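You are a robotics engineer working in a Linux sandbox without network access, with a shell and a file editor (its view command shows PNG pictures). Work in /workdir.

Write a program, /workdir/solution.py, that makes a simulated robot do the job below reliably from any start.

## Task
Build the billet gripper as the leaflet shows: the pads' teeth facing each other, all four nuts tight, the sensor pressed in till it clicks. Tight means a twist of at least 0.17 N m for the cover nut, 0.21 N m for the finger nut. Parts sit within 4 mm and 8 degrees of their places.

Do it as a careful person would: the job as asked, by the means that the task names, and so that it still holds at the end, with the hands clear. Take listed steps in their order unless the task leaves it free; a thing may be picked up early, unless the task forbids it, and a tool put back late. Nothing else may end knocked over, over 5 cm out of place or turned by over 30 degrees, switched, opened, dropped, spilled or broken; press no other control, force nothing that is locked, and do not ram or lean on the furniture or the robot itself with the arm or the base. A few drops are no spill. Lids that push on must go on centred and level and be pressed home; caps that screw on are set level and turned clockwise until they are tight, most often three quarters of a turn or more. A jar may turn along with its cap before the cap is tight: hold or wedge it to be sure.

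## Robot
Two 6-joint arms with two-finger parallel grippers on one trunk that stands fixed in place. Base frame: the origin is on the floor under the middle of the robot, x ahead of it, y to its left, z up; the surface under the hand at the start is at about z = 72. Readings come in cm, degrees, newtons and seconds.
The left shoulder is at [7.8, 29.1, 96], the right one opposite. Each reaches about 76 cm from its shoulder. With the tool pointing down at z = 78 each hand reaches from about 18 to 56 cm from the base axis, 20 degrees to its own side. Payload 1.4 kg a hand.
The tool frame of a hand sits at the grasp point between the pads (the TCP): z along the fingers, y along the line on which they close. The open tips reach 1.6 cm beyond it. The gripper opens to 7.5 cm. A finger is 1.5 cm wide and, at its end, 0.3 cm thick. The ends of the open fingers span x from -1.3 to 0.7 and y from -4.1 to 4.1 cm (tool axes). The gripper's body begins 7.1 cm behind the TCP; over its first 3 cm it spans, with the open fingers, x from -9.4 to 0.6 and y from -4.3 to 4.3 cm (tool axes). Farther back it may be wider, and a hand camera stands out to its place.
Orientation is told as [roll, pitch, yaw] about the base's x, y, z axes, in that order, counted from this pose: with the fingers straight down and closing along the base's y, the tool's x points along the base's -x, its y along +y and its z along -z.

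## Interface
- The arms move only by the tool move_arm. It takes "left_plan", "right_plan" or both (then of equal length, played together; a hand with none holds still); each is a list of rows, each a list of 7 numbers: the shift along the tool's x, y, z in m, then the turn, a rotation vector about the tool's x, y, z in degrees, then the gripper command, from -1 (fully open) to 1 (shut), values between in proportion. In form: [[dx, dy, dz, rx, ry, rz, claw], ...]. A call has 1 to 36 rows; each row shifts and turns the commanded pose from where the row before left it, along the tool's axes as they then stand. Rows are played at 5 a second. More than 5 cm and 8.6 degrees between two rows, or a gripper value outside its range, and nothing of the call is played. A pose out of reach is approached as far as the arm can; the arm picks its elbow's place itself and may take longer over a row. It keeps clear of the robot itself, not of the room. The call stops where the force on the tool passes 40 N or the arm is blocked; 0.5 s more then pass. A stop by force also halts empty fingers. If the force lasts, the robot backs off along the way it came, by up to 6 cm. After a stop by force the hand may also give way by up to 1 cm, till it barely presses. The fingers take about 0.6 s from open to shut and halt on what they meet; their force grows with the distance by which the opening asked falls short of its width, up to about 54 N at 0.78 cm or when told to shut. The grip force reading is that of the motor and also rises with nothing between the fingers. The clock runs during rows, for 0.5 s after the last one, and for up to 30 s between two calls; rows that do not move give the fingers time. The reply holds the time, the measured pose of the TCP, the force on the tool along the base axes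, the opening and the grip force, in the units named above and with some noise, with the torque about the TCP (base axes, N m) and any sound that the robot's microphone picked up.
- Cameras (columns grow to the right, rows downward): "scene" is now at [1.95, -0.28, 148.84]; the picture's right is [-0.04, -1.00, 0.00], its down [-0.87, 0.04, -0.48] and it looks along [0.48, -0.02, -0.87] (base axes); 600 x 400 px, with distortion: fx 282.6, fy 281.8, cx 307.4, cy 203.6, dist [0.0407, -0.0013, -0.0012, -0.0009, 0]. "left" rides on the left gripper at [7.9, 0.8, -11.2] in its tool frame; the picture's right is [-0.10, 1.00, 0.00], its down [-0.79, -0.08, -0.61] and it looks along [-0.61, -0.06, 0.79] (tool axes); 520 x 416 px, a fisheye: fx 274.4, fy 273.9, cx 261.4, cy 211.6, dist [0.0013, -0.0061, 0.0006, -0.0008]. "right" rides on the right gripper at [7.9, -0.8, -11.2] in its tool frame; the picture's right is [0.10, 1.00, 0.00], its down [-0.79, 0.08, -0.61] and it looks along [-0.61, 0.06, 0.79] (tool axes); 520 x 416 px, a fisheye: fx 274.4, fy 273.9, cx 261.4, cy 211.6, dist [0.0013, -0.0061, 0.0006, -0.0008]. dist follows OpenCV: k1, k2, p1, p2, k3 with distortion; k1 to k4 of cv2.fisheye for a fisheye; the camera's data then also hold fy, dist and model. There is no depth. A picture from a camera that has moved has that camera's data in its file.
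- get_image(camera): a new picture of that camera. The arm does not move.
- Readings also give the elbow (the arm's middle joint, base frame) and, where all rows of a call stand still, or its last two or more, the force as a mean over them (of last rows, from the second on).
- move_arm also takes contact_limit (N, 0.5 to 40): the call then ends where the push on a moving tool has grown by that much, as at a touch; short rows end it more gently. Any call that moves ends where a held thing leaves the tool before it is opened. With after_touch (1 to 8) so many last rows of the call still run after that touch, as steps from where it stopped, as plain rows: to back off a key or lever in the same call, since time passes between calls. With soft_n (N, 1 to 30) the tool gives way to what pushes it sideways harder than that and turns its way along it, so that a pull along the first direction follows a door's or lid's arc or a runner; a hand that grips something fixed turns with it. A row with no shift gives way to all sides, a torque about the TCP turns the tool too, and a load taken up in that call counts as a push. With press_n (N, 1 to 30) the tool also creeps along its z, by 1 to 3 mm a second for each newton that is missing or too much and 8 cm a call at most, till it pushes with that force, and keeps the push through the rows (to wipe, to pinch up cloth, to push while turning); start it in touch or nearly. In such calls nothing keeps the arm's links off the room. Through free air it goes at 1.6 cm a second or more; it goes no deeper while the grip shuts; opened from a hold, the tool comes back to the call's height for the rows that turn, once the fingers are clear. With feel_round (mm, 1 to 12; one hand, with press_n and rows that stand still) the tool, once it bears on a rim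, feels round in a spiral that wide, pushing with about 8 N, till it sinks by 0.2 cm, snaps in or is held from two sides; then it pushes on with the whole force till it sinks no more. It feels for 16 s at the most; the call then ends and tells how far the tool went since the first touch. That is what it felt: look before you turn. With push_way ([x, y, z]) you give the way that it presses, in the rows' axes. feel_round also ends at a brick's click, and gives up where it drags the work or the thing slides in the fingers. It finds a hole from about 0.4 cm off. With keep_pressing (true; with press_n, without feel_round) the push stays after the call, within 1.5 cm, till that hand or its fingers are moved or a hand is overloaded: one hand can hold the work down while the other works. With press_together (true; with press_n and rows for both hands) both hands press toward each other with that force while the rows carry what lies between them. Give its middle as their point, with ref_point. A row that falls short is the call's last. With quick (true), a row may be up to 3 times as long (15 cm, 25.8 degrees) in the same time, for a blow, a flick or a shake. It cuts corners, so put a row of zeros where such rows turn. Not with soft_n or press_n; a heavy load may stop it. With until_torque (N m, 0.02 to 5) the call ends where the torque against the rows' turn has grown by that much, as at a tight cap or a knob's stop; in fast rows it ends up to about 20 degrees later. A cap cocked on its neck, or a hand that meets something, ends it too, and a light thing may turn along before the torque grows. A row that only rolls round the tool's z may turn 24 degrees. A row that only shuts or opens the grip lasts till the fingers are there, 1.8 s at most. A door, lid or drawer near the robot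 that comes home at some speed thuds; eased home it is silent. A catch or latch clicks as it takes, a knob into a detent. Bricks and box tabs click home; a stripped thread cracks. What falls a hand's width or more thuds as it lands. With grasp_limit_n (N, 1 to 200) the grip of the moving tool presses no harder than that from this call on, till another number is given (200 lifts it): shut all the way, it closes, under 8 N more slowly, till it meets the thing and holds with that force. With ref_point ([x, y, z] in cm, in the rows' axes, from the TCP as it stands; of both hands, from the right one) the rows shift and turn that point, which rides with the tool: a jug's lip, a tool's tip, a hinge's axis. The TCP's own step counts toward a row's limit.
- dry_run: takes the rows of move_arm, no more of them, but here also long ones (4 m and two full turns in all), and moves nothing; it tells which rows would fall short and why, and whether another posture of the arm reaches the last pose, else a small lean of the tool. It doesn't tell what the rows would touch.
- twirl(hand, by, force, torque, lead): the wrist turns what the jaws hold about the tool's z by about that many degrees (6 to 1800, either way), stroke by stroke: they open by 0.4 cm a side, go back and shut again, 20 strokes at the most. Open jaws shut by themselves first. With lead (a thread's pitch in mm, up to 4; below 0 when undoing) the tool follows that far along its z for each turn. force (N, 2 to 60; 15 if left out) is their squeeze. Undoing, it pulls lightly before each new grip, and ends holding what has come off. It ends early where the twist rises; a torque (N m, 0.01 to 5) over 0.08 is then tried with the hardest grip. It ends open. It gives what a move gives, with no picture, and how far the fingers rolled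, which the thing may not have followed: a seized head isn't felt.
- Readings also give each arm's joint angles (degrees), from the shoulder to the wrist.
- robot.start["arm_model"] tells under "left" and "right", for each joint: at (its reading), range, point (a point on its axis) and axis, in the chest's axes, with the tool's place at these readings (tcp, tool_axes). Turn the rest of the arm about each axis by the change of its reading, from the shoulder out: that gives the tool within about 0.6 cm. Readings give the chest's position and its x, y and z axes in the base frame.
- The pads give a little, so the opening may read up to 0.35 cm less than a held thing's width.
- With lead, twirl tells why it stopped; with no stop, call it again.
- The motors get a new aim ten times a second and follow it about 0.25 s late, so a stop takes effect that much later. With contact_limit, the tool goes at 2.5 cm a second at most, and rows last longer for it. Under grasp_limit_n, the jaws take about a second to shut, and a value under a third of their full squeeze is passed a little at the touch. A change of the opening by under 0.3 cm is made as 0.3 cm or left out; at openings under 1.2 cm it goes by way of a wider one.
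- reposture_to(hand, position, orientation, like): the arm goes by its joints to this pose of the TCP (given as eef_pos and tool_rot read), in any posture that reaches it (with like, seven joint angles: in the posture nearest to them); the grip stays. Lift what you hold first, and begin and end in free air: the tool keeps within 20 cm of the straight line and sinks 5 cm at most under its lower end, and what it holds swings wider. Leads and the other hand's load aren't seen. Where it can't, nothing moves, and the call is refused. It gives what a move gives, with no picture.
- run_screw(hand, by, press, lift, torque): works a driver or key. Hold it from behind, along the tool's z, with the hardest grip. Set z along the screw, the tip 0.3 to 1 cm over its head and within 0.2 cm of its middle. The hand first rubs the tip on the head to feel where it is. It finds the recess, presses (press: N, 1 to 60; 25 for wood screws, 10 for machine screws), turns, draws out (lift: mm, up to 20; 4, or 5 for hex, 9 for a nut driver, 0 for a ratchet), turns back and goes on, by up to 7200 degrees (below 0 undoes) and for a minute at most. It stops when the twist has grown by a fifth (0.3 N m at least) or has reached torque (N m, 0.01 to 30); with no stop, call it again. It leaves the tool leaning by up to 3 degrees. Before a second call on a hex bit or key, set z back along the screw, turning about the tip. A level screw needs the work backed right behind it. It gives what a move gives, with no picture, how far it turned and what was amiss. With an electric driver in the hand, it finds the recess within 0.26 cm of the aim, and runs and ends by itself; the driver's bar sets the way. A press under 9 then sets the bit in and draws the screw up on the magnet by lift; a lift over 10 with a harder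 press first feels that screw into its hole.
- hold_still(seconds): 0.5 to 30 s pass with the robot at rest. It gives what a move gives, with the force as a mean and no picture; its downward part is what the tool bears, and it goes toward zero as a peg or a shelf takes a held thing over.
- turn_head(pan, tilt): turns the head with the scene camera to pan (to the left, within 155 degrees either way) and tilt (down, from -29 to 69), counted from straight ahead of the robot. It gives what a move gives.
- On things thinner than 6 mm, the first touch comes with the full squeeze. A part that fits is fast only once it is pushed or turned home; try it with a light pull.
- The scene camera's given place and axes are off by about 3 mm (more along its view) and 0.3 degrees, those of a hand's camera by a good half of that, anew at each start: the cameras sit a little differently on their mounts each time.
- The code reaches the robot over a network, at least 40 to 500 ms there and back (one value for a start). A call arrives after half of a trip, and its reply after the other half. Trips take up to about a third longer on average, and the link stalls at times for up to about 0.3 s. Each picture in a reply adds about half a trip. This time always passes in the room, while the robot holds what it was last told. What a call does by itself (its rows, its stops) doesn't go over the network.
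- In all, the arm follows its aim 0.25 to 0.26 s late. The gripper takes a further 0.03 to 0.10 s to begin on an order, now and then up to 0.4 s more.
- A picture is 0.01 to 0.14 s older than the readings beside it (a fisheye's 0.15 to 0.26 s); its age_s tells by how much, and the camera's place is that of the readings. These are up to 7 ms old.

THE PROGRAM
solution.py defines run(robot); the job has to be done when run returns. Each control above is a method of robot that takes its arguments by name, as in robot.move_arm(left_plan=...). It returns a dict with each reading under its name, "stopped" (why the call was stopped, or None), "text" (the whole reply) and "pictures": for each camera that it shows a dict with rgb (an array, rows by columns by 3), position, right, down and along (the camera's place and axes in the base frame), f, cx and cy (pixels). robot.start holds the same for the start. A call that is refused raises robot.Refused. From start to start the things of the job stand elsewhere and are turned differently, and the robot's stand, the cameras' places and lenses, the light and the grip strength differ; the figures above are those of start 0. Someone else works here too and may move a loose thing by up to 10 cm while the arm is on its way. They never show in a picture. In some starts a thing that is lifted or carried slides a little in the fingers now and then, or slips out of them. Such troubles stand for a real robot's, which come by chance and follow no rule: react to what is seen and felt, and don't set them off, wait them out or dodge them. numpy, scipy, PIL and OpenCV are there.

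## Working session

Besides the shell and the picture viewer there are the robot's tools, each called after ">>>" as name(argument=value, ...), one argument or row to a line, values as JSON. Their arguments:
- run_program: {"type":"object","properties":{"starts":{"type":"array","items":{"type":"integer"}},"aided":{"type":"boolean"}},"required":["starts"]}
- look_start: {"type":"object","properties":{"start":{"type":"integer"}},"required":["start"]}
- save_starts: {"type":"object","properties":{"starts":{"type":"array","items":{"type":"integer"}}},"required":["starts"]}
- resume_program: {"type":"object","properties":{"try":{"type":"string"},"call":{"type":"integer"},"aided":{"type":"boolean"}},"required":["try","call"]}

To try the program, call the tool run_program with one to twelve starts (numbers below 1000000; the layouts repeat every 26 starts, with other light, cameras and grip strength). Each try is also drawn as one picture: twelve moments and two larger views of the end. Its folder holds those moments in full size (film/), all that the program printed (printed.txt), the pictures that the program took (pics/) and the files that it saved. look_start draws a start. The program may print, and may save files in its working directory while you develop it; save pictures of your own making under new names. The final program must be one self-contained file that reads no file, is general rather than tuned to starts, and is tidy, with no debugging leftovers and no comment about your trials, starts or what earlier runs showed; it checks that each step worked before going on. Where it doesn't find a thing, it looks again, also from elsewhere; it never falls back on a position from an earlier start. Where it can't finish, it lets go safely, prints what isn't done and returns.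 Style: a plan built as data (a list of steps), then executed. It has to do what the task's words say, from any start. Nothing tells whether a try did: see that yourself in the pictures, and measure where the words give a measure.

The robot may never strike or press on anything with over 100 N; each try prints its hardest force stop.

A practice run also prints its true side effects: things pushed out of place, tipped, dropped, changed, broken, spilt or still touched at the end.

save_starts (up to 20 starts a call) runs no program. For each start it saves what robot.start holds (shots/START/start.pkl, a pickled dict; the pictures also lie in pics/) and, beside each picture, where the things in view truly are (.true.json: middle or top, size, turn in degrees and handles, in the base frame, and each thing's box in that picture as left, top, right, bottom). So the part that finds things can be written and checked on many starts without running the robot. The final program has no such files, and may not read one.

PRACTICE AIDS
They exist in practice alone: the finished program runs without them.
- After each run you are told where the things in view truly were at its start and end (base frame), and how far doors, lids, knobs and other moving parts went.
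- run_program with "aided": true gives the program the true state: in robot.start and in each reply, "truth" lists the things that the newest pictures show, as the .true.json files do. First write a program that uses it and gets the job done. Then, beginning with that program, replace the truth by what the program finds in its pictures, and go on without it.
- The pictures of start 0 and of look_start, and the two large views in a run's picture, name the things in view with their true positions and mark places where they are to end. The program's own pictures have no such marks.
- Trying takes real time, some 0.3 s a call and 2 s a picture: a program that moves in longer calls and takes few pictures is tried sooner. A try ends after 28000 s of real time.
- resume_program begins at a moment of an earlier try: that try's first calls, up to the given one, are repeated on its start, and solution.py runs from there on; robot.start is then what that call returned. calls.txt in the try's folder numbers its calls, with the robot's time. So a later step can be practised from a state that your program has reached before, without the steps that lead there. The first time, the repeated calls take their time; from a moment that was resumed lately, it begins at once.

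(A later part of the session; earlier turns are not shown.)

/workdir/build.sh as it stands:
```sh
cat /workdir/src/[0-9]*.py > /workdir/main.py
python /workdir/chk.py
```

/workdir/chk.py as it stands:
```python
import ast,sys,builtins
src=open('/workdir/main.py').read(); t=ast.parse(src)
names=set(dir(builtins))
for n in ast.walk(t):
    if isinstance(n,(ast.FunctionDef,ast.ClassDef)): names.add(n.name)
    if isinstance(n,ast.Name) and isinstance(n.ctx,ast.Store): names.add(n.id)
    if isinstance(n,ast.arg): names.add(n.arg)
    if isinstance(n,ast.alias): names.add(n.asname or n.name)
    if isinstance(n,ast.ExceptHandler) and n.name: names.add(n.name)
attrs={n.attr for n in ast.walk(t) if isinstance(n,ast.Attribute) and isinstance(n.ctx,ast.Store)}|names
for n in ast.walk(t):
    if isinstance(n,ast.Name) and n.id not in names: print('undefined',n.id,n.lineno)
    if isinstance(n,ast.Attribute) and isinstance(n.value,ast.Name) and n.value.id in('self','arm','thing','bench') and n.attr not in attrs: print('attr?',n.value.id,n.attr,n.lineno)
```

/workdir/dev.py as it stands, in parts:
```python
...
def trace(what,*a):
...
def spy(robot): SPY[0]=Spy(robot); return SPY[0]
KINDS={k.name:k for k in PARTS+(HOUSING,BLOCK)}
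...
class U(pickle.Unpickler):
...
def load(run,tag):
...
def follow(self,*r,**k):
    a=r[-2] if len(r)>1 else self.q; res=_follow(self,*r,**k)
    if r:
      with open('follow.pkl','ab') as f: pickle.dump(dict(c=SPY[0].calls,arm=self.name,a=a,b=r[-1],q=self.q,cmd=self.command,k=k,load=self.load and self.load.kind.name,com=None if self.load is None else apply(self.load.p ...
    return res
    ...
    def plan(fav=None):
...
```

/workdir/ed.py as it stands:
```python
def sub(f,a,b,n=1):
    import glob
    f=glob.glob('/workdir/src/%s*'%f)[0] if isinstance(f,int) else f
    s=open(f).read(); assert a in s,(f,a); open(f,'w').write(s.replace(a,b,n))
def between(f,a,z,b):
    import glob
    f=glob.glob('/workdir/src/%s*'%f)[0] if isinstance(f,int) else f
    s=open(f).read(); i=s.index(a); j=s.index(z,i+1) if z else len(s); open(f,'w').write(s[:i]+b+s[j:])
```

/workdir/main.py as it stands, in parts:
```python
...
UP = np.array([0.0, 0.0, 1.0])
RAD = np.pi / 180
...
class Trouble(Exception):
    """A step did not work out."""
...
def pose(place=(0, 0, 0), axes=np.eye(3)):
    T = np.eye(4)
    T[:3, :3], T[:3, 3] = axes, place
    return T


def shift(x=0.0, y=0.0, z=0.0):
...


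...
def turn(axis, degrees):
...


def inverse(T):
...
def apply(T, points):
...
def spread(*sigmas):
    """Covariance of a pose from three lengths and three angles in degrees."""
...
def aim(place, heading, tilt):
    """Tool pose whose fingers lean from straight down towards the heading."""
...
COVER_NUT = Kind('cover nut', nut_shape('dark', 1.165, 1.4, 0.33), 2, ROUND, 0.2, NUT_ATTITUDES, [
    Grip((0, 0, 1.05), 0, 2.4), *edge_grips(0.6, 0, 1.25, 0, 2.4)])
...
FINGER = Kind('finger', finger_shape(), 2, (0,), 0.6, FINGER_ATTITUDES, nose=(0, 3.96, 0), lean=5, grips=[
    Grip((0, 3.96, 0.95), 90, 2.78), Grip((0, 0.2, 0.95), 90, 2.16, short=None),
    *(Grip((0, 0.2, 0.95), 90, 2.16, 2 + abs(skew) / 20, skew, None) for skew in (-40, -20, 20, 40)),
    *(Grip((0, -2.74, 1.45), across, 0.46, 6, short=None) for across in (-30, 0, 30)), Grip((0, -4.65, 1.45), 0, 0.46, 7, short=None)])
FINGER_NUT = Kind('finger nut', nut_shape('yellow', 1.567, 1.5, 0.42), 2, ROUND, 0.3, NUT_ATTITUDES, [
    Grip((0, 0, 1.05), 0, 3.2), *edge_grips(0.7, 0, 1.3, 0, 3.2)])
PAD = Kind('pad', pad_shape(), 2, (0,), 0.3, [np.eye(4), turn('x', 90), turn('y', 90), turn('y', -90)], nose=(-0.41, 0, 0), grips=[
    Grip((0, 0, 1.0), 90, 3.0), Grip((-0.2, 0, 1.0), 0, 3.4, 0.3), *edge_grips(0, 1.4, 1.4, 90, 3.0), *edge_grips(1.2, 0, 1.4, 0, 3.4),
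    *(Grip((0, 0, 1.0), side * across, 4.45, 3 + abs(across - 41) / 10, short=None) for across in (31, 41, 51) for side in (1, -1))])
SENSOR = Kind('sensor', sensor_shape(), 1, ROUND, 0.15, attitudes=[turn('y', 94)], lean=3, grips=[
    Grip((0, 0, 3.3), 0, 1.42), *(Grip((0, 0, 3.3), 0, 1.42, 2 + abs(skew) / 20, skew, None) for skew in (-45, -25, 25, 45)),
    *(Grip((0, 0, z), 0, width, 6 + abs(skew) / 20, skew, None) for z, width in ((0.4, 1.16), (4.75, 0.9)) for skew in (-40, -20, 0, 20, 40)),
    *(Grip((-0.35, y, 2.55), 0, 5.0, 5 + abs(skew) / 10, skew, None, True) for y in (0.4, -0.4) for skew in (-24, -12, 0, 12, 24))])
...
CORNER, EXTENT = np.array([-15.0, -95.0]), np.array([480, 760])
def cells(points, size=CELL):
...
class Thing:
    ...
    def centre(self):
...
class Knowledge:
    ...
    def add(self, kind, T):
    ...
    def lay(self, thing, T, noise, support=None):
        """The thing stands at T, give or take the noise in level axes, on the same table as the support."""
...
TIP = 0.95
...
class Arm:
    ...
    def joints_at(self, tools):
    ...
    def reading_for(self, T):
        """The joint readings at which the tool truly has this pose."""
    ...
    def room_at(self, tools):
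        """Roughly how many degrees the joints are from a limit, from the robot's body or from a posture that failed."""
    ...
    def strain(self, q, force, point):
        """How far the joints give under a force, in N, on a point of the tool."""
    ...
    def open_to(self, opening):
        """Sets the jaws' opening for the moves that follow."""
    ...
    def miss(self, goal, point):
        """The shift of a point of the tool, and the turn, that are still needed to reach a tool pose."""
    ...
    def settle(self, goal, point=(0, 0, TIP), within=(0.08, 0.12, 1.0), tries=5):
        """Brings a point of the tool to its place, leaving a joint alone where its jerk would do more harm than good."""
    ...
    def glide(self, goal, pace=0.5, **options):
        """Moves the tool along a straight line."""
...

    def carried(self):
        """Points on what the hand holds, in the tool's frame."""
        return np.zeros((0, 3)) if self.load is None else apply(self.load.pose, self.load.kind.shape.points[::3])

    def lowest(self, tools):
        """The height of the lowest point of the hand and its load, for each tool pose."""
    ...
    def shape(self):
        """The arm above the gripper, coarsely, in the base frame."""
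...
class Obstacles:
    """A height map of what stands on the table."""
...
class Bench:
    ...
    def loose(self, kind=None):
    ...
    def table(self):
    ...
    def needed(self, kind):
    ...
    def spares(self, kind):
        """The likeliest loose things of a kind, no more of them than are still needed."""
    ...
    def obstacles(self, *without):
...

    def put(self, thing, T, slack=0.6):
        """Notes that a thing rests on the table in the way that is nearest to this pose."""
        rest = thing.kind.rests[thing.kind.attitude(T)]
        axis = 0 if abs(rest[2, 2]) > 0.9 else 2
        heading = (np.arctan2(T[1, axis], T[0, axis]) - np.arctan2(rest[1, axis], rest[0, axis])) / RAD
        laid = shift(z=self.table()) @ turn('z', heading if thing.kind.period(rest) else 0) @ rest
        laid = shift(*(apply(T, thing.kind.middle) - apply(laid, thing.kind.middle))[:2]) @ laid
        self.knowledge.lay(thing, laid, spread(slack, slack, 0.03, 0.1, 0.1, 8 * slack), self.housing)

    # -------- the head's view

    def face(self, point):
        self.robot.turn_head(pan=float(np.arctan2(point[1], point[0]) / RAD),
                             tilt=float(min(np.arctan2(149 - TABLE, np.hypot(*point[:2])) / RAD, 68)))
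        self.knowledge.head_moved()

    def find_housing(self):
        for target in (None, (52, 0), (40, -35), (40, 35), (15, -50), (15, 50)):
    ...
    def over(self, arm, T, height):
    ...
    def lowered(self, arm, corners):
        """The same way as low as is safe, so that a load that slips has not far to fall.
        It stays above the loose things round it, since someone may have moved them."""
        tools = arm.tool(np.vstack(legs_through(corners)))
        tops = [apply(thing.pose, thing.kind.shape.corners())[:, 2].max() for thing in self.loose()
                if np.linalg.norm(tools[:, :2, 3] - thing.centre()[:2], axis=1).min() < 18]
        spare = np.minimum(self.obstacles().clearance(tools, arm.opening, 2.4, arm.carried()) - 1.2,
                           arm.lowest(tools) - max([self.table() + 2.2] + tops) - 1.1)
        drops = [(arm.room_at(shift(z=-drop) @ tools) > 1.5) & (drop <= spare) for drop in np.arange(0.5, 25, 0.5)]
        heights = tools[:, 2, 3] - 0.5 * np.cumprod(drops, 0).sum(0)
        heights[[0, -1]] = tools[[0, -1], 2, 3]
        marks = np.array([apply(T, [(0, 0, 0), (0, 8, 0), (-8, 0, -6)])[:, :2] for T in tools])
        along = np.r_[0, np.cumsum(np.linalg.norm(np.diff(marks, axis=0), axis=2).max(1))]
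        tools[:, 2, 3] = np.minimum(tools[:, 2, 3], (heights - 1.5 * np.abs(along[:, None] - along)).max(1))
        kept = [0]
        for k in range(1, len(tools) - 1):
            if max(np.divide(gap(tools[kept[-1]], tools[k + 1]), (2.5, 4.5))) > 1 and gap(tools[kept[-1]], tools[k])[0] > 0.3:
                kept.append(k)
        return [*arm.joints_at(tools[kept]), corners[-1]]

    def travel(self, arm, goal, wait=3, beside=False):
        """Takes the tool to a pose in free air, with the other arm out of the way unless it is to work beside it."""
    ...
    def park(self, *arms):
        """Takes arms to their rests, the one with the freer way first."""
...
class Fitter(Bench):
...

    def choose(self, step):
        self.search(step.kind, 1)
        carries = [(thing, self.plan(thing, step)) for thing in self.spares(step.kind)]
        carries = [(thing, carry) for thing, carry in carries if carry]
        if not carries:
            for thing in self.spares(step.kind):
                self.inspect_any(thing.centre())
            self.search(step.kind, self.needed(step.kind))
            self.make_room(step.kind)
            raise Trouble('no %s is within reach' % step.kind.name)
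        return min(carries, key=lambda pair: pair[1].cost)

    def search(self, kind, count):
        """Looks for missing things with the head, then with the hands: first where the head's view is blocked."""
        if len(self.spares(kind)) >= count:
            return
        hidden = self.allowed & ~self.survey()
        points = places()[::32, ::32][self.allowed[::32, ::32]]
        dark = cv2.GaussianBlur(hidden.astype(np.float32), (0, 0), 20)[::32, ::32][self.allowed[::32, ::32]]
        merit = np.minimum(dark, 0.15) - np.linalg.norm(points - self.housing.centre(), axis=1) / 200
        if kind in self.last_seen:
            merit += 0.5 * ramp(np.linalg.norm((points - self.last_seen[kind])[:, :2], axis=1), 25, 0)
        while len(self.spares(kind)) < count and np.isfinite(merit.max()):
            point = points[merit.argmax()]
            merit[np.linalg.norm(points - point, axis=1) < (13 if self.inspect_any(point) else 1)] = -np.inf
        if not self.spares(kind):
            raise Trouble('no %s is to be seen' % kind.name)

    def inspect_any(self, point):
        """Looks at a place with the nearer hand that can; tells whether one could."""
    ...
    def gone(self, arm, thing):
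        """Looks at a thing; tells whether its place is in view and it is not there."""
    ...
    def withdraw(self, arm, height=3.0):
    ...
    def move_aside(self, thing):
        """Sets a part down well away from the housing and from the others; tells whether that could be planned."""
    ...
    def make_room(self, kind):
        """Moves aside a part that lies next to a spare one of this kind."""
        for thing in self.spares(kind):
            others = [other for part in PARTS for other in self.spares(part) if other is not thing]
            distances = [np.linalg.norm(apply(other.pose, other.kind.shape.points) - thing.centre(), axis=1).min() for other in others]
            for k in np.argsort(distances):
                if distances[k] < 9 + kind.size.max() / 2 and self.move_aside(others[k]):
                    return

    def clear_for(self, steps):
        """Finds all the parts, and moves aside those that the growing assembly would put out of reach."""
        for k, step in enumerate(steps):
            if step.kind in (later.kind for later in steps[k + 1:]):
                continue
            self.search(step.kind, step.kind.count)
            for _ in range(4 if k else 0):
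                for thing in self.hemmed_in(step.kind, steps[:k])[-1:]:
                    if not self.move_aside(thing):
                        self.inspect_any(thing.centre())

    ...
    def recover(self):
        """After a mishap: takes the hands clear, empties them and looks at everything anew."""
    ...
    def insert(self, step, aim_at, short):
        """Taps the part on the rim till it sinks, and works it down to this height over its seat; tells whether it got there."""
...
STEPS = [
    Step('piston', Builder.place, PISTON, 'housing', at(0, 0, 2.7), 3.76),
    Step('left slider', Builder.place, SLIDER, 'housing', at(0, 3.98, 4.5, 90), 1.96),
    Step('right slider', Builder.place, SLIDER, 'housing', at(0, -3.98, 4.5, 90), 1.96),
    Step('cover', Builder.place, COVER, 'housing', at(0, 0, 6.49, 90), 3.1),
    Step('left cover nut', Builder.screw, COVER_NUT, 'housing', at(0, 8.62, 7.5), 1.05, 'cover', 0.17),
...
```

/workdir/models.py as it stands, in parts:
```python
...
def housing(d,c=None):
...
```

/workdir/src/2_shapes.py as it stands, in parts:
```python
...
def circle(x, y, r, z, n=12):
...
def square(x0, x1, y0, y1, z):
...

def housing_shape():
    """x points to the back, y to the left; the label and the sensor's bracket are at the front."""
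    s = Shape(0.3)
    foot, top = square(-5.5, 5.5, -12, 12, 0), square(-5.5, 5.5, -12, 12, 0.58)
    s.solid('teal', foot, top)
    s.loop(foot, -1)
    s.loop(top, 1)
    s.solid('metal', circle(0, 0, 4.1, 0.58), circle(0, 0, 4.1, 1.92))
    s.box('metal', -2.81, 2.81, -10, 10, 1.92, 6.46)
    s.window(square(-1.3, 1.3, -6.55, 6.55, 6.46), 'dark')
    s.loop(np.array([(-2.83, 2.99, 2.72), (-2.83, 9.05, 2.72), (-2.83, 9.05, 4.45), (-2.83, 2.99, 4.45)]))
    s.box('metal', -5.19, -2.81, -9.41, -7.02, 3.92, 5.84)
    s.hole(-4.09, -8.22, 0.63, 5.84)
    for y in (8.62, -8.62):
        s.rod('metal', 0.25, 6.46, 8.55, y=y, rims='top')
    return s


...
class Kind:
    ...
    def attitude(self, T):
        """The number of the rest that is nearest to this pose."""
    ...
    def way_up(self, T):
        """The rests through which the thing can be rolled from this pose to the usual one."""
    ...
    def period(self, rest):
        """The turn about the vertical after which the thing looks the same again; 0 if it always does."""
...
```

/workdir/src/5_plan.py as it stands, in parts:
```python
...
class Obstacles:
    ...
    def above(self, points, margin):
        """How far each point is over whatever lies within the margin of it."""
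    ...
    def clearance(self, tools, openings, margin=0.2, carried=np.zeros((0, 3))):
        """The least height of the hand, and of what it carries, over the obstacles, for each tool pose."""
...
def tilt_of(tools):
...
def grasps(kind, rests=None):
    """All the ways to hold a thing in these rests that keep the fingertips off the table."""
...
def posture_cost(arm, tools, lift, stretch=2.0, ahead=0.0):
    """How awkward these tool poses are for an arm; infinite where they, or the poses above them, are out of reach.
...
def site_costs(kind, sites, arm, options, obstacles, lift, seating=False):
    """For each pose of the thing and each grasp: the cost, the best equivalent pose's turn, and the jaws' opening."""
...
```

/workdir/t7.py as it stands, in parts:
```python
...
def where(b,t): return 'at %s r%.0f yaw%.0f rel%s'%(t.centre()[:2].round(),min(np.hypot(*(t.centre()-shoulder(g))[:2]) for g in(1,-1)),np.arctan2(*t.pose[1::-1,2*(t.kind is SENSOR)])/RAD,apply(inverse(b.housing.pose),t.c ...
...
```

```bash
cd /workdir; cat > e1.py <<'E'
from ed import *
open('src/5_plan.py','a').write('''

def plan_drag(thing, arms, obstacles):
    """The easiest way to slide a thing, with the shut fingertips on its top, to where it can be picked up:
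    the arm, and the tool's poses before and after."""
    kind, options, best = thing.kind, grasps(thing.kind, thing.kind.way_up(thing.pose)), (np.inf, None)
    corners = apply(thing.pose, kind.shape.corners())
    top = np.r_[thing.centre()[:2], corners[:, 2].max() - 0.3]
    tools = np.array([aim(top + 0.9 * np.sin(tilt * RAD) ** 2 * turn('z', heading)[:3, 0], heading, tilt) @ turn('z', roll) @ shift(z=-1.6)
                      for heading in range(-180, 180, 10) for tilt in range(-30, 66, 5) for roll in (0, 45, -45)])
    tools = tools[(obstacles.clearance(tools, 0) > 0.1) & (obstacles.clearance(shift(z=2) @ tools, 0) > 1)]
    ways = [way for length in (3, 5, 8) for way in circle(0, 0, length, 0, 18)
            if min(obstacles.above(corners + k * way, 0).min() for k in (0.3, 0.6, 1)) > -0.3]
    for way in ways:
        after = min(site_costs(kind, [pose(k * way) @ thing.pose for k in (0.7, 1)], arm, options, obstacles, 2.5)[0].max(0).min()
                    for arm in arms) + np.linalg.norm(way) / 4
        for arm in arms if after < best[0] else ():
            costs = after + sum(posture_cost(arm, pose(k * way) @ tools, 2) for k in (0, 1)) / 4
            for k in (0.5, 1):
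                free = costs < best[0]
                costs[free] += np.where(obstacles.clearance(pose(k * way) @ tools[free], 0) > 0.1, 0, np.inf)
            if costs.min(initial=np.inf) < best[0]:
                best = costs.min(), (arm, tools[costs.argmin()], pose(way) @ tools[costs.argmin()])
    return best[1]
''')
sub(7,'''    def clear_for(self, steps):''','''    def drag(self, thing):
        """Slides a thing that cannot be picked up to a better place; tells whether that could be planned."""
        planned = plan_drag(thing, self.arms, self.obstacles(thing))
        if planned:
            arm, start, end = planned
            trace('drag', arm.name, start[:3, 3], end[:3, 3], tilt_of(start))
            start, way = inverse(thing.pose) @ start, end[:3, 3] - start[:3, 3]
            arm.open_to(0)
            self.travel(arm, self.over(arm, thing.pose @ start, 2))
            if not self.gone(arm, thing):
                arm.settle(self.over(arm, thing.pose @ start, 1.5), within=(0.15, 0.4, 2))
                arm.glide(thing.pose @ start)
                trace('on top', arm.miss(thing.pose @ start, (0, 0, 1.6))[:3])
                arm.rub(np.linspace(thing.pose @ start, pose(way) @ thing.pose @ start, 9), 2.0)
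                trace('dragged', arm.miss(pose(way) @ thing.pose @ start, (0, 0, 1.6))[:3], arm.reply[arm.name + '_force'])
                self.withdraw(arm)
            self.upset.add(thing.kind)
            self.inspect_any(thing.centre() + way / 2)
        return bool(planned)

    def clear_for(self, steps):''')
sub(4,'''    def carried(self):''','''    def rub(self, poses, force):
        """Moves the tool through these poses while its fingertips bear down with this force."""
        readings = [self.reading_for(T) for T in poses]
        if not np.isfinite(readings).all():
            raise Trouble('a straight move is out of reach')
        return self.follow(*(q + self.strain(q, -force * UP, (0, 0, TIP)) for q in readings), pace=0.15, wait=2)

    def carried(self):''')
E
python e1.py; sh build.sh; grep "saved 0" runs/061_start32/log.txt; cat > t34.py <<'E'
from dev import *
main.trace=lambda *a:None
b=load('061_start32','12')
t=b.spares(SENSOR)[0]; t0=time.time(); p=plan_drag(t,b.arms,b.obstacles(t)); print(time.time()-t0, t.centre())
if p: a,s,e=p; print(a.name,s,e[:3,3]-s[:3,3],a.joints_at(s),np.arccos(-s[2,2])/RAD)
E
python t34.py
```

```text
== saved 0 at call 42 time 94.8 real 65
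2.2640693187713623 [ 75.79 -14.87  72.73]
right [[ -0.09  -0.57   0.81  75.13]
 [ -0.79   0.54   0.3  -15.12]
 [ -0.61  -0.61  -0.5   74.11]
 [  0.     0.     0.     1.  ]] [-8.  0.  0.] [ 13.49  86.08  39.96  -4.94  84.19 -47.96] 59.99999999999999
```

```bash
cd /workdir; cat > solution.py <<'E'
import sys; sys.path.insert(0,"/workdir")
from dev import *
def run(robot):
    robot=spy(robot); QUIET.update(KINDS); b=load('061_start32','0')
    for kind,xy in ((SENSOR,(75,-15)),(COVER_NUT,(39,-13)),(PAD,(57,-10)),(FINGER_NUT,(35,-5)),(FINGER,(40,21))):
        near=lambda: min(b.loose(kind),key=lambda t:np.linalg.norm(t.centre()[:2]-xy))
        try:
            b.inspect_any(near().centre()); t=near(); c=t.centre(); h=heading(t.pose,2*(kind is SENSOR))
            b.drag(t); t=near(); print('MOVED',kind.name,c,t.centre()-c,'heading %.0f -> %.0f'%(h,heading(t.pose,2*(kind is SENSOR))),kind.attitude(t.pose))
        except Trouble as e: print('TROUBLE',e); b.recover()
    b.park(*b.arms)
E
```

```text
(no output)
```

>>> resume_program(
  try="061_start32",
  call=42,
  aided=true,
)

```text
start 32: the program ran to its end; ended at 230 s after 55 calls; force stops 0; side effects: none; picture: runs/062_start32/film.png
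truly, at the start (base frame, cm): wedge piston middle [29.7, 28.1, 75.4], turned -68.0 degrees; cover plate middle [55.7, 34.0, 72.5], turned 0.0 degrees; jaw slider middle [64.3, 2.8, 74.8], turned 179.0 degrees; gripper finger middle [37.4, 46.5, 72.8], turned -103.0 degrees; toothed pad middle [57.2, -10.6, 72.8], turned 14.0 degrees; jaw slider middle [38.2, -23.3, 74.8], turned 104.0 degrees; gripper finger middle [40.0, 21.6, 72.8], turned 168.0 degrees; toothed pad middle [53.9, -17.3, 72.8], turned 80.0 degrees; cover nut middle [38.8, -13.4, 72.7], turned -64.0 degrees; finger nut middle [29.0, 16.9, 72.7], turned -70.0 degrees; cover nut middle [60.7, -26.9, 72.7], turned 1.0 degrees; finger nut middle [35.4, -5.3, 72.7], turned -33.0 degrees; jaw sensor middle [75.6, -15.6, 72.8], turned -17.0 degrees; short billet middle [39.8, -47.5, 73.6], turned -87.0 degrees; short billet middle [39.8, -56.0, 73.6], turned -94.0 degrees; short billet middle [52.8, -47.5, 73.6], turned 88.0 degrees
truly, at the end (base frame, cm): wedge piston middle [29.7, 28.1, 75.4], turned -68.0 degrees; cover plate middle [55.7, 34.0, 72.5], turned 0.0 degrees; jaw slider middle [64.3, 2.8, 74.8], turned 179.0 degrees; gripper finger middle [37.4, 46.5, 72.8], turned -103.0 degrees; toothed pad middle [56.7, -10.9, 72.8], turned 13.0 degrees; jaw slider middle [38.2, -23.3, 74.8], turned 104.0 degrees; gripper finger middle [39.2, 20.9, 72.8], turned 168.0 degrees; toothed pad middle [53.9, -17.3, 72.8], turned 80.0 degrees; cover nut middle [40.0, -6.4, 72.7], turned -79.0 degrees; finger nut middle [29.0, 16.9, 72.7], turned -70.0 degrees; cover nut middle [60.7, -26.9, 72.7], turned 1.0 degrees; finger nut middle [35.4, -5.3, 72.7], turned -33.0 degrees; jaw sensor middle [73.9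, -15.1, 72.8], turned 175.0 degrees; short billet middle [39.8, -56.0, 73.6], turned -94.0 degrees; short billet middle [39.8, -47.5, 73.6], turned -87.0 degrees; short billet middle [52.8, -56.0, 73.6], turned -92.0 degrees
#44 drag right [ 75.07 -15.82  74.13] [ 70.37 -14.11  74.13] 50.77
#49 on top [-0.19  0.14 -0.38]
#50 dragged [0.22 0.84 0.9 ] [6.1, 1.4, -1.9]
MOVED sensor [ 75.77 -15.69  72.75] [-1.89  0.39  0.  ] heading -105 -> -97 0
#55 drag right [39.98 -6.91 74.59] [42.8  -7.93 74.59] 15.0
#59 on top [-0.2  -0.   -0.49]
#60 dragged [1.09 0.42 0.83] [-2.4, -2.0, 0.9]
MOVED cover nut [40.29 -6.73 72.65] [-0.33  0.38  0.  ] heading 0 -> 0 0
#65 drag right [ 56.66 -10.76  74.7 ] [ 53.84 -11.78  74.7 ] 18.25
#69 on top [-0.23  0.14 -0.69]
#70 dragged [-0.59  0.23 -0.26] [0.4, -1.2, 0.6]
MOVED pad [ 57.17 -10.67  72.75] [-0.44 -0.12  0.01] heading 14 -> 13 0
#75 drag right [35.13 -5.5  74.7 ] [37.43 -3.57 74.7 ] 15.0
#78 on top [ 0.05  0.02 -0.49]
#79 dragged [ 2.33  1.96 -0.4 ] [-6.3, -3.5, 8.8]
MOVED finger nut [35.4  -5.27 72.71] [ 0.02  0.01 -0.  ] heading 0 -> 0 0
#86 drag left [39.58 21.73 74.9 ] [37.28 19.8  74.9 ] 15.0
#91 on top [ 0.05 -0.1  -0.27]
#92 dragged [-0.91 -0.49 -0.26] [3.3, 1.3, 0.2]
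MOVED finger [39.91 21.61 72.8 ] [-0.74 -0.67 -0.01] heading 168 -> 168 0
```

```bash
cd /workdir; cat > e1.py <<'E'
from ed import *
between(5,'def plan_drag(',None,'''def plan_shove(thing, ways, arms, obstacles, with_thing):
    """The easiest of these ways to shove a thing, with the shut fingertips, to where it can be picked up.
    Gives the arm, the tool's pose behind the thing and the tool's way from there."""
    kind, options, best = thing.kind, grasps(thing.kind, thing.kind.way_up(thing.pose)), (np.inf, None)
    corners = apply(thing.pose, kind.shape.corners())
    foot, height = np.r_[thing.centre()[:2], corners[:, 2].min()], min(np.ptp(corners[:, 2]), 2)
    outline = ConvexHull((corners - foot)[:, :2]).equations
    tools = np.array([aim(foot, heading, tilt) @ turn('z', roll) @ shift(z=-1.6)
                      for heading in range(-180, 180, 15) for tilt in (-30, -15, 0, 15, 30, 45, 55, 60, 65) for roll in (0, 50, -50)])
    for way in ways:
        if min(obstacles.above(corners + k * way, 0).min() for k in (0.3, 0.6, 1)) < -0.3:
            continue
        ahead = way / np.linalg.norm(way)
        after = min(site_costs(kind, [pose(way) @ thing.pose], arm, options, obstacles, 2.5)[0].min() for arm in arms) \\
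            + np.linalg.norm(way) / 4
        edge = 1 / (outline[:, :2] @ ahead[:2] / outline[:, 2]).max()
        for arm, behind in product(arms, (0.4, 1, 1.8, 2.6)) if after < best[0] else ():
            starts, stroke = pose(-(edge + behind) * ahead) @ tools, way + behind * ahead
            starts = starts[arm.room_at(shift(z=1) @ starts) > 2]
            lifts = 0.2 - with_thing.clearance(starts, 0, 0.2 * (behind > 0.5))
            starts[:, 2, 3] += lifts
            costs = after + 3 * lifts / height + 2 * (behind < 0.5) + sum(posture_cost(arm, pose(k * stroke) @ starts, 2) for k in (0, 1)) / 4
            costs[(lifts > height + 0.2) | (np.min([obstacles.clearance(pose(k * stroke) @ starts, 0) for k in (0.3, 0.6, 1)], 0) < 0.1)] = np.inf
            if costs.min(initial=np.inf) < best[0]:
                best = costs.min(), (arm, starts[costs.argmin()], stroke)
    return best[1]
''')
between(7,'    def drag(self, thing):','    def clear_for(','''    def shove(self, thing):
        """Pushes a thing that cannot be picked up to a better place; tells whether that could be planned."""
        ways = [way for length in (3, 5, 8) for way in circle(0, 0, length, 0, 18)
                if self.top[tuple(np.clip(cells(thing.centre() + way * (1 + 3 / length)), 0, EXTENT - 1).astype(int))]]
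        planned = plan_shove(thing, ways, self.arms, self.obstacles(thing), self.obstacles())
        if not planned:
            return False
        (arm, start, stroke), before = planned, thing.centre()
        trace('shove', arm.name, apply(start, (0, 0, 1.6)) - before, stroke, np.arccos(-start[2, 2]) / RAD)
        arm.open_to(0)
        self.travel(arm, self.over(arm, start, 2.5))
        if not self.gone(arm, thing):
            start = shift(*(thing.centre() - before)[:2]) @ start
            arm.settle(self.over(arm, start, 2), within=(0.15, 0.4, 2))
            start = shift(z=-np.clip(self.obstacles(thing).clearance(start[None], 0)[0] - 0.2, 0, 1)) @ start
            arm.glide(start)
            trace('behind', arm.miss(start, (0, 0, 1.6))[:3])
            arm.glide(pose(stroke) @ start, pace=0.12, wait=2)
            trace('shoved', arm.miss(pose(stroke) @ start, (0, 0, 1.6))[:3], arm.reply[arm.name + '_force'])
            arm.glide(pose(stroke * (1 - 0.5 / np.linalg.norm(stroke)) + 0.5 * UP) @ start)
            self.withdraw(arm, 4)
        self.upset.add(thing.kind)
        self.inspect_any(before + stroke / 2)
        return True

''')
between(4,'    def rub(self','    def carried(','')
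between(7,'    def choose(self, step):','    def search(','''    def choose(self, step):
        """The part that is easiest to bring to its seat, and the first carry. Where there is none, it makes way for one."""
        for k in range(7):
            self.search(step.kind, self.needed(step.kind) if k else 1)
            carries = [(thing, carry) for thing in self.spares(step.kind) if (carry := self.plan(thing, step))]
            if carries:
                return min(carries, key=lambda pair: pair[1].cost)
            if k == 0:
                for thing in self.spares(step.kind):
                    self.upset.add(thing.kind)
                    self.inspect_any(thing.centre())
            elif not (k < 3 and self.make_room(step.kind) or any(map(self.shove, self.spares(step.kind)))):
                break
        raise Trouble('no %s is within reach' % step.kind.name)

''')
sub(7,'''        """Moves aside a part that lies next to a spare one of this kind."""''','''        """Moves aside a part that lies next to a spare one of this kind; tells whether there was one."""''')
sub(7,'''self.move_aside(others[k]):
                    return
''','''self.move_aside(others[k]):
                    return True
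        return False
''')
sub(6,'''        spare = np.minimum(self.obstacles().clearance(tools, arm.opening, 2.4, arm.carried()) - 1.2,
                           arm.lowest(tools) - max([self.table() + 2.2] + tops) - 1.1)
''','''        obstacles, load = self.obstacles(), np.array([apply(T, arm.carried()) for T in tools])
        spare = np.min([obstacles.clearance(tools, arm.opening, 2.4), obstacles.above(load, 5).min(1),
                        arm.lowest(tools) - max([self.table() + 2.1] + tops)], 0) - 1.2
''')
between(6,'    def put(self, thing','    # -------- the head','''    def put(self, thing, T, slack=0.6):
        """Notes that a thing rests, in the way that is nearest to this pose, on the table or on the housing's base plate."""
        rest = thing.kind.rests[thing.kind.attitude(T)]
        axis = 0 if abs(rest[2, 2]) > 0.9 else 2
        heading = (np.arctan2(T[1, axis], T[0, axis]) - np.arctan2(rest[1, axis], rest[0, axis])) / RAD
        laid = shift(z=self.table()) @ turn('z', heading if thing.kind.period(rest) else 0) @ rest
        laid = shift(*(apply(T, thing.kind.middle) - apply(laid, thing.kind.middle))[:2]) @ laid
        over = (np.abs(apply(inverse(self.housing.pose) @ laid, thing.kind.shape.points))[:, :2] < PLATE[:2]).all(1).mean()
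        over *= thing.kind in self.upset
        lean = 0.1 + 40 * (0 < over < 0.8) / thing.kind.size.max()
        self.knowledge.lay(thing, shift(z=PLATE[2] * min(1.5 * over, 1)) @ laid,
                           spread(slack, slack, 0.3 if over else 0.03, lean, lean, 8 * slack), self.housing)

''')
sub(2,'''def housing_shape():''','''PLATE = np.array([5.5, 12, 0.58])


def housing_shape():''')
sub(2,'''    foot, top = square(-5.5, 5.5, -12, 12, 0), square(-5.5, 5.5, -12, 12, 0.58)
''','''    foot, top = (square(-1, 1, -1, 1, z) * PLATE for z in (0, 1))
''')
E
python e1.py; sh build.sh; cat > t34.py <<'E'
from dev import *
main.trace=lambda *a:None
def ps(b,t):
    ways=[way for length in (3,5,8) for way in circle(0,0,length,0,18) if b.top[tuple(np.clip(cells(t.centre()+way*(1+3/length)),0,EXTENT-1).astype(int))]]
    t0=time.time(); p=plan_shove(t,ways,b.arms,b.obstacles(t),b.obstacles())
    print(t.kind.name,apply(inverse(b.housing.pose),t.centre()),'%.1fs'%(time.time()-t0),p and (p[0].name,apply(p[1],(0,0,1.6))-t.centre(),p[2],p[0].joints_at(p[1]).round(),round(np.arccos(-p[1][2,2])/RAD)))
for run,tag in (('061_start32','12'),('053_start6','12')):
    b=load(run,tag); ps(b,b.spares(SENSOR)[0])
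b=load('061_start20','11'); ps(b,b.spares(PAD)[0])
rng=np.random.default_rng(0)
for run in ('061_start2','061_start3'):
  for k in (5,9,11,12):
    b=load(run,str(k)); step=STEPS[k]; kind=step.kind; t=b.spares(kind)[0]; H=b.housing.pose; n=0
    ob=b.obstacles(t); G=grasps(kind); low=Obstacles([b.housing],[],b.table())
    while n<2:
        p=rng.uniform((-12,-18),(11,18)); T=H@shift(*p); T=shift(*T[:2,3],b.table())@turn('z',rng.uniform(0,360))@kind.rests[0]
        pts=apply(T,kind.shape.corners()); h=pts[:,2]-low.above(pts,0)-b.table()
        if h.max()>1: continue
        t.pose=shift(z=h.max())@T
        if not np.isfinite(min(site_costs(kind,[t.pose],a,G,ob,2.5)[0].min() for a in b.arms)): n+=1; ps(b,t)
E
python t34.py
```

```text
sensor [ 25.06 -23.78   0.7 ] 3.1s ('right', array([ 2.03, -1.71, -0.16]), array([-7.51,  6.3 ,  0.  ]), array([  9.,  94.,  26.,   3.,  72., -61.]), 60)
sensor [ 25.09 -24.21   0.69] 2.4s ('right', array([ 2.02, -1.7 ,  0.  ]), array([-7.51,  6.3 ,  0.  ]), array([  9.,  93.,  26.,   3.,  71., -61.]), 60)
pad [-8.1  -3.26  0.68] 0.2s None
cover nut [ 4.14 -7.42  1.28] 6.6s None
cover nut [  0.83 -17.56   0.57] 1.9s None
finger nut [4.49 5.26 1.34] 6.4s None
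finger nut [-8.02  3.11  0.63] 0.5s None
pad [-6.73  7.03  1.38] 3.7s ('left', array([ 2.54, -0.92,  0.91]), array([-3.76,  1.37,  0.  ]), array([ 11.,  39., 112.,  18.,  81.,  97.]), 15)
pad [-7.78 -7.35  0.68] 3.4s None
sensor [-5.54  8.3   1.4 ] 4.5s ('left', array([-0.34, -1.91,  0.25]), array([1.04, 5.91, 0.  ]), array([ 12.,  35., 139., -37.,  77.,  37.]), 45)
sensor [ 5.37 -0.54  1.39] 3.6s None
cover nut [ 6.55 -1.76  1.28] 5.1s None
cover nut [ 5.39 -2.32  1.28] 4.2s None
finger nut [ 4.52 -3.66  1.33] 3.7s None
finger nut [ 7.44 -6.39  0.63] 5.3s None
pad [  5.82 -10.91   1.38] 3.6s ('right', array([ 3.41,  2.86, -0.14]), array([-8.12, -6.81,  0.  ]), array([17., 75., 51., 13., 70., 29.]), 45)
pad [ 9.64 -5.33  0.68] 2.0s None
sensor [8.31 2.72 0.69] 2.4s ('left', array([-0.32, -1.83,  1.02]), array([0.69, 3.94, 0.  ]), array([11., 85., 36., 22., 38.,  4.]), 60)
sensor [ 8.91 -3.48  0.69] 1.9s None
```

```bash
cd /workdir; ls; cat build.sh; cat devsol.py; cat mksol.py; wc src/*
```

```text
H.pkl
__pycache__
a1.pkl
a1.py
a10.py
a11.py
a12.py
a13.py
a14.py
a15.py
a16.py
a17.py
a18.py
a19.py
a2.py
a20.py
a21.py
a22.py
a23.py
a3.py
a4.py
a5.py
a6.py
a7.py
a8.py
a9.py
ba.py
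ba0.py
build.sh
camT.pkl
chk.py
dev.py
devsol.py
dry.pkl
ds.py
e1.py
ed.py
final.py
geo.py
hT.pkl
hT1.0.pkl
hT1.3.pkl
hT1.5.pkl
hT1.8.pkl
hT2.2.pkl
hf.pkl
kin.py
main.py
mksol.py
models.py
mont.py
mot.py
o1.txt
o2.txt
pic.py
pics
plot.py
rf.py
runs
sets.pkl
shots
solution.py
src
src_037
src_041
src_045
src_046
src_053
src_058
start0
t1.py
t10.py
t11.py
t12.py
t13.py
t14.py
t15.py
t16.py
t17.py
t18.py
t19.py
t2.py
t20.py
t21.py
t22.py
t23.py
t24.py
t25.py
t26.py
t27.py
t28.py
t29.py
t3.py
t30.py
t31.py
t32.py
t33.py
t34.py
t4.py
t5.py
t6.py
t7.py
t8.py
t9.py
tr.py
v
v.png
vis.py
cat /workdir/src/[0-9]*.py > /workdir/main.py
python /workdir/chk.py
import sys; sys.path.insert(0,"/workdir")
from dev import *
def run(robot): full(robot)
import re,ast
s=open('main.py').read()
s=s.replace("def trace(*what):\n    pass\n\n\n","")
s='\n'.join(l for l in s.split('\n') if not re.match(r"\s*trace\(",l))
assert 'trace' not in s; ast.parse(s)
open('final.py','w').write(s); print(len(s.split('\n')),'lines; longest',max(map(len,s.split('\n'))))
   183   1021   6617 src/1_geo.py
   302   1881  13725 src/2_shapes.py
   302   2154  17420 src/3_pictures.py
   395   2491  20410 src/4_state.py
   186   1526  11188 src/5_plan.py
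   359   2310  20434 src/6_look.py
   543   3091  28714 src/7_fit.py
   223   1265  11445 src/8_nuts.py
    51    286   2557 src/9_steps.py
  2544  16025 132510 total
```

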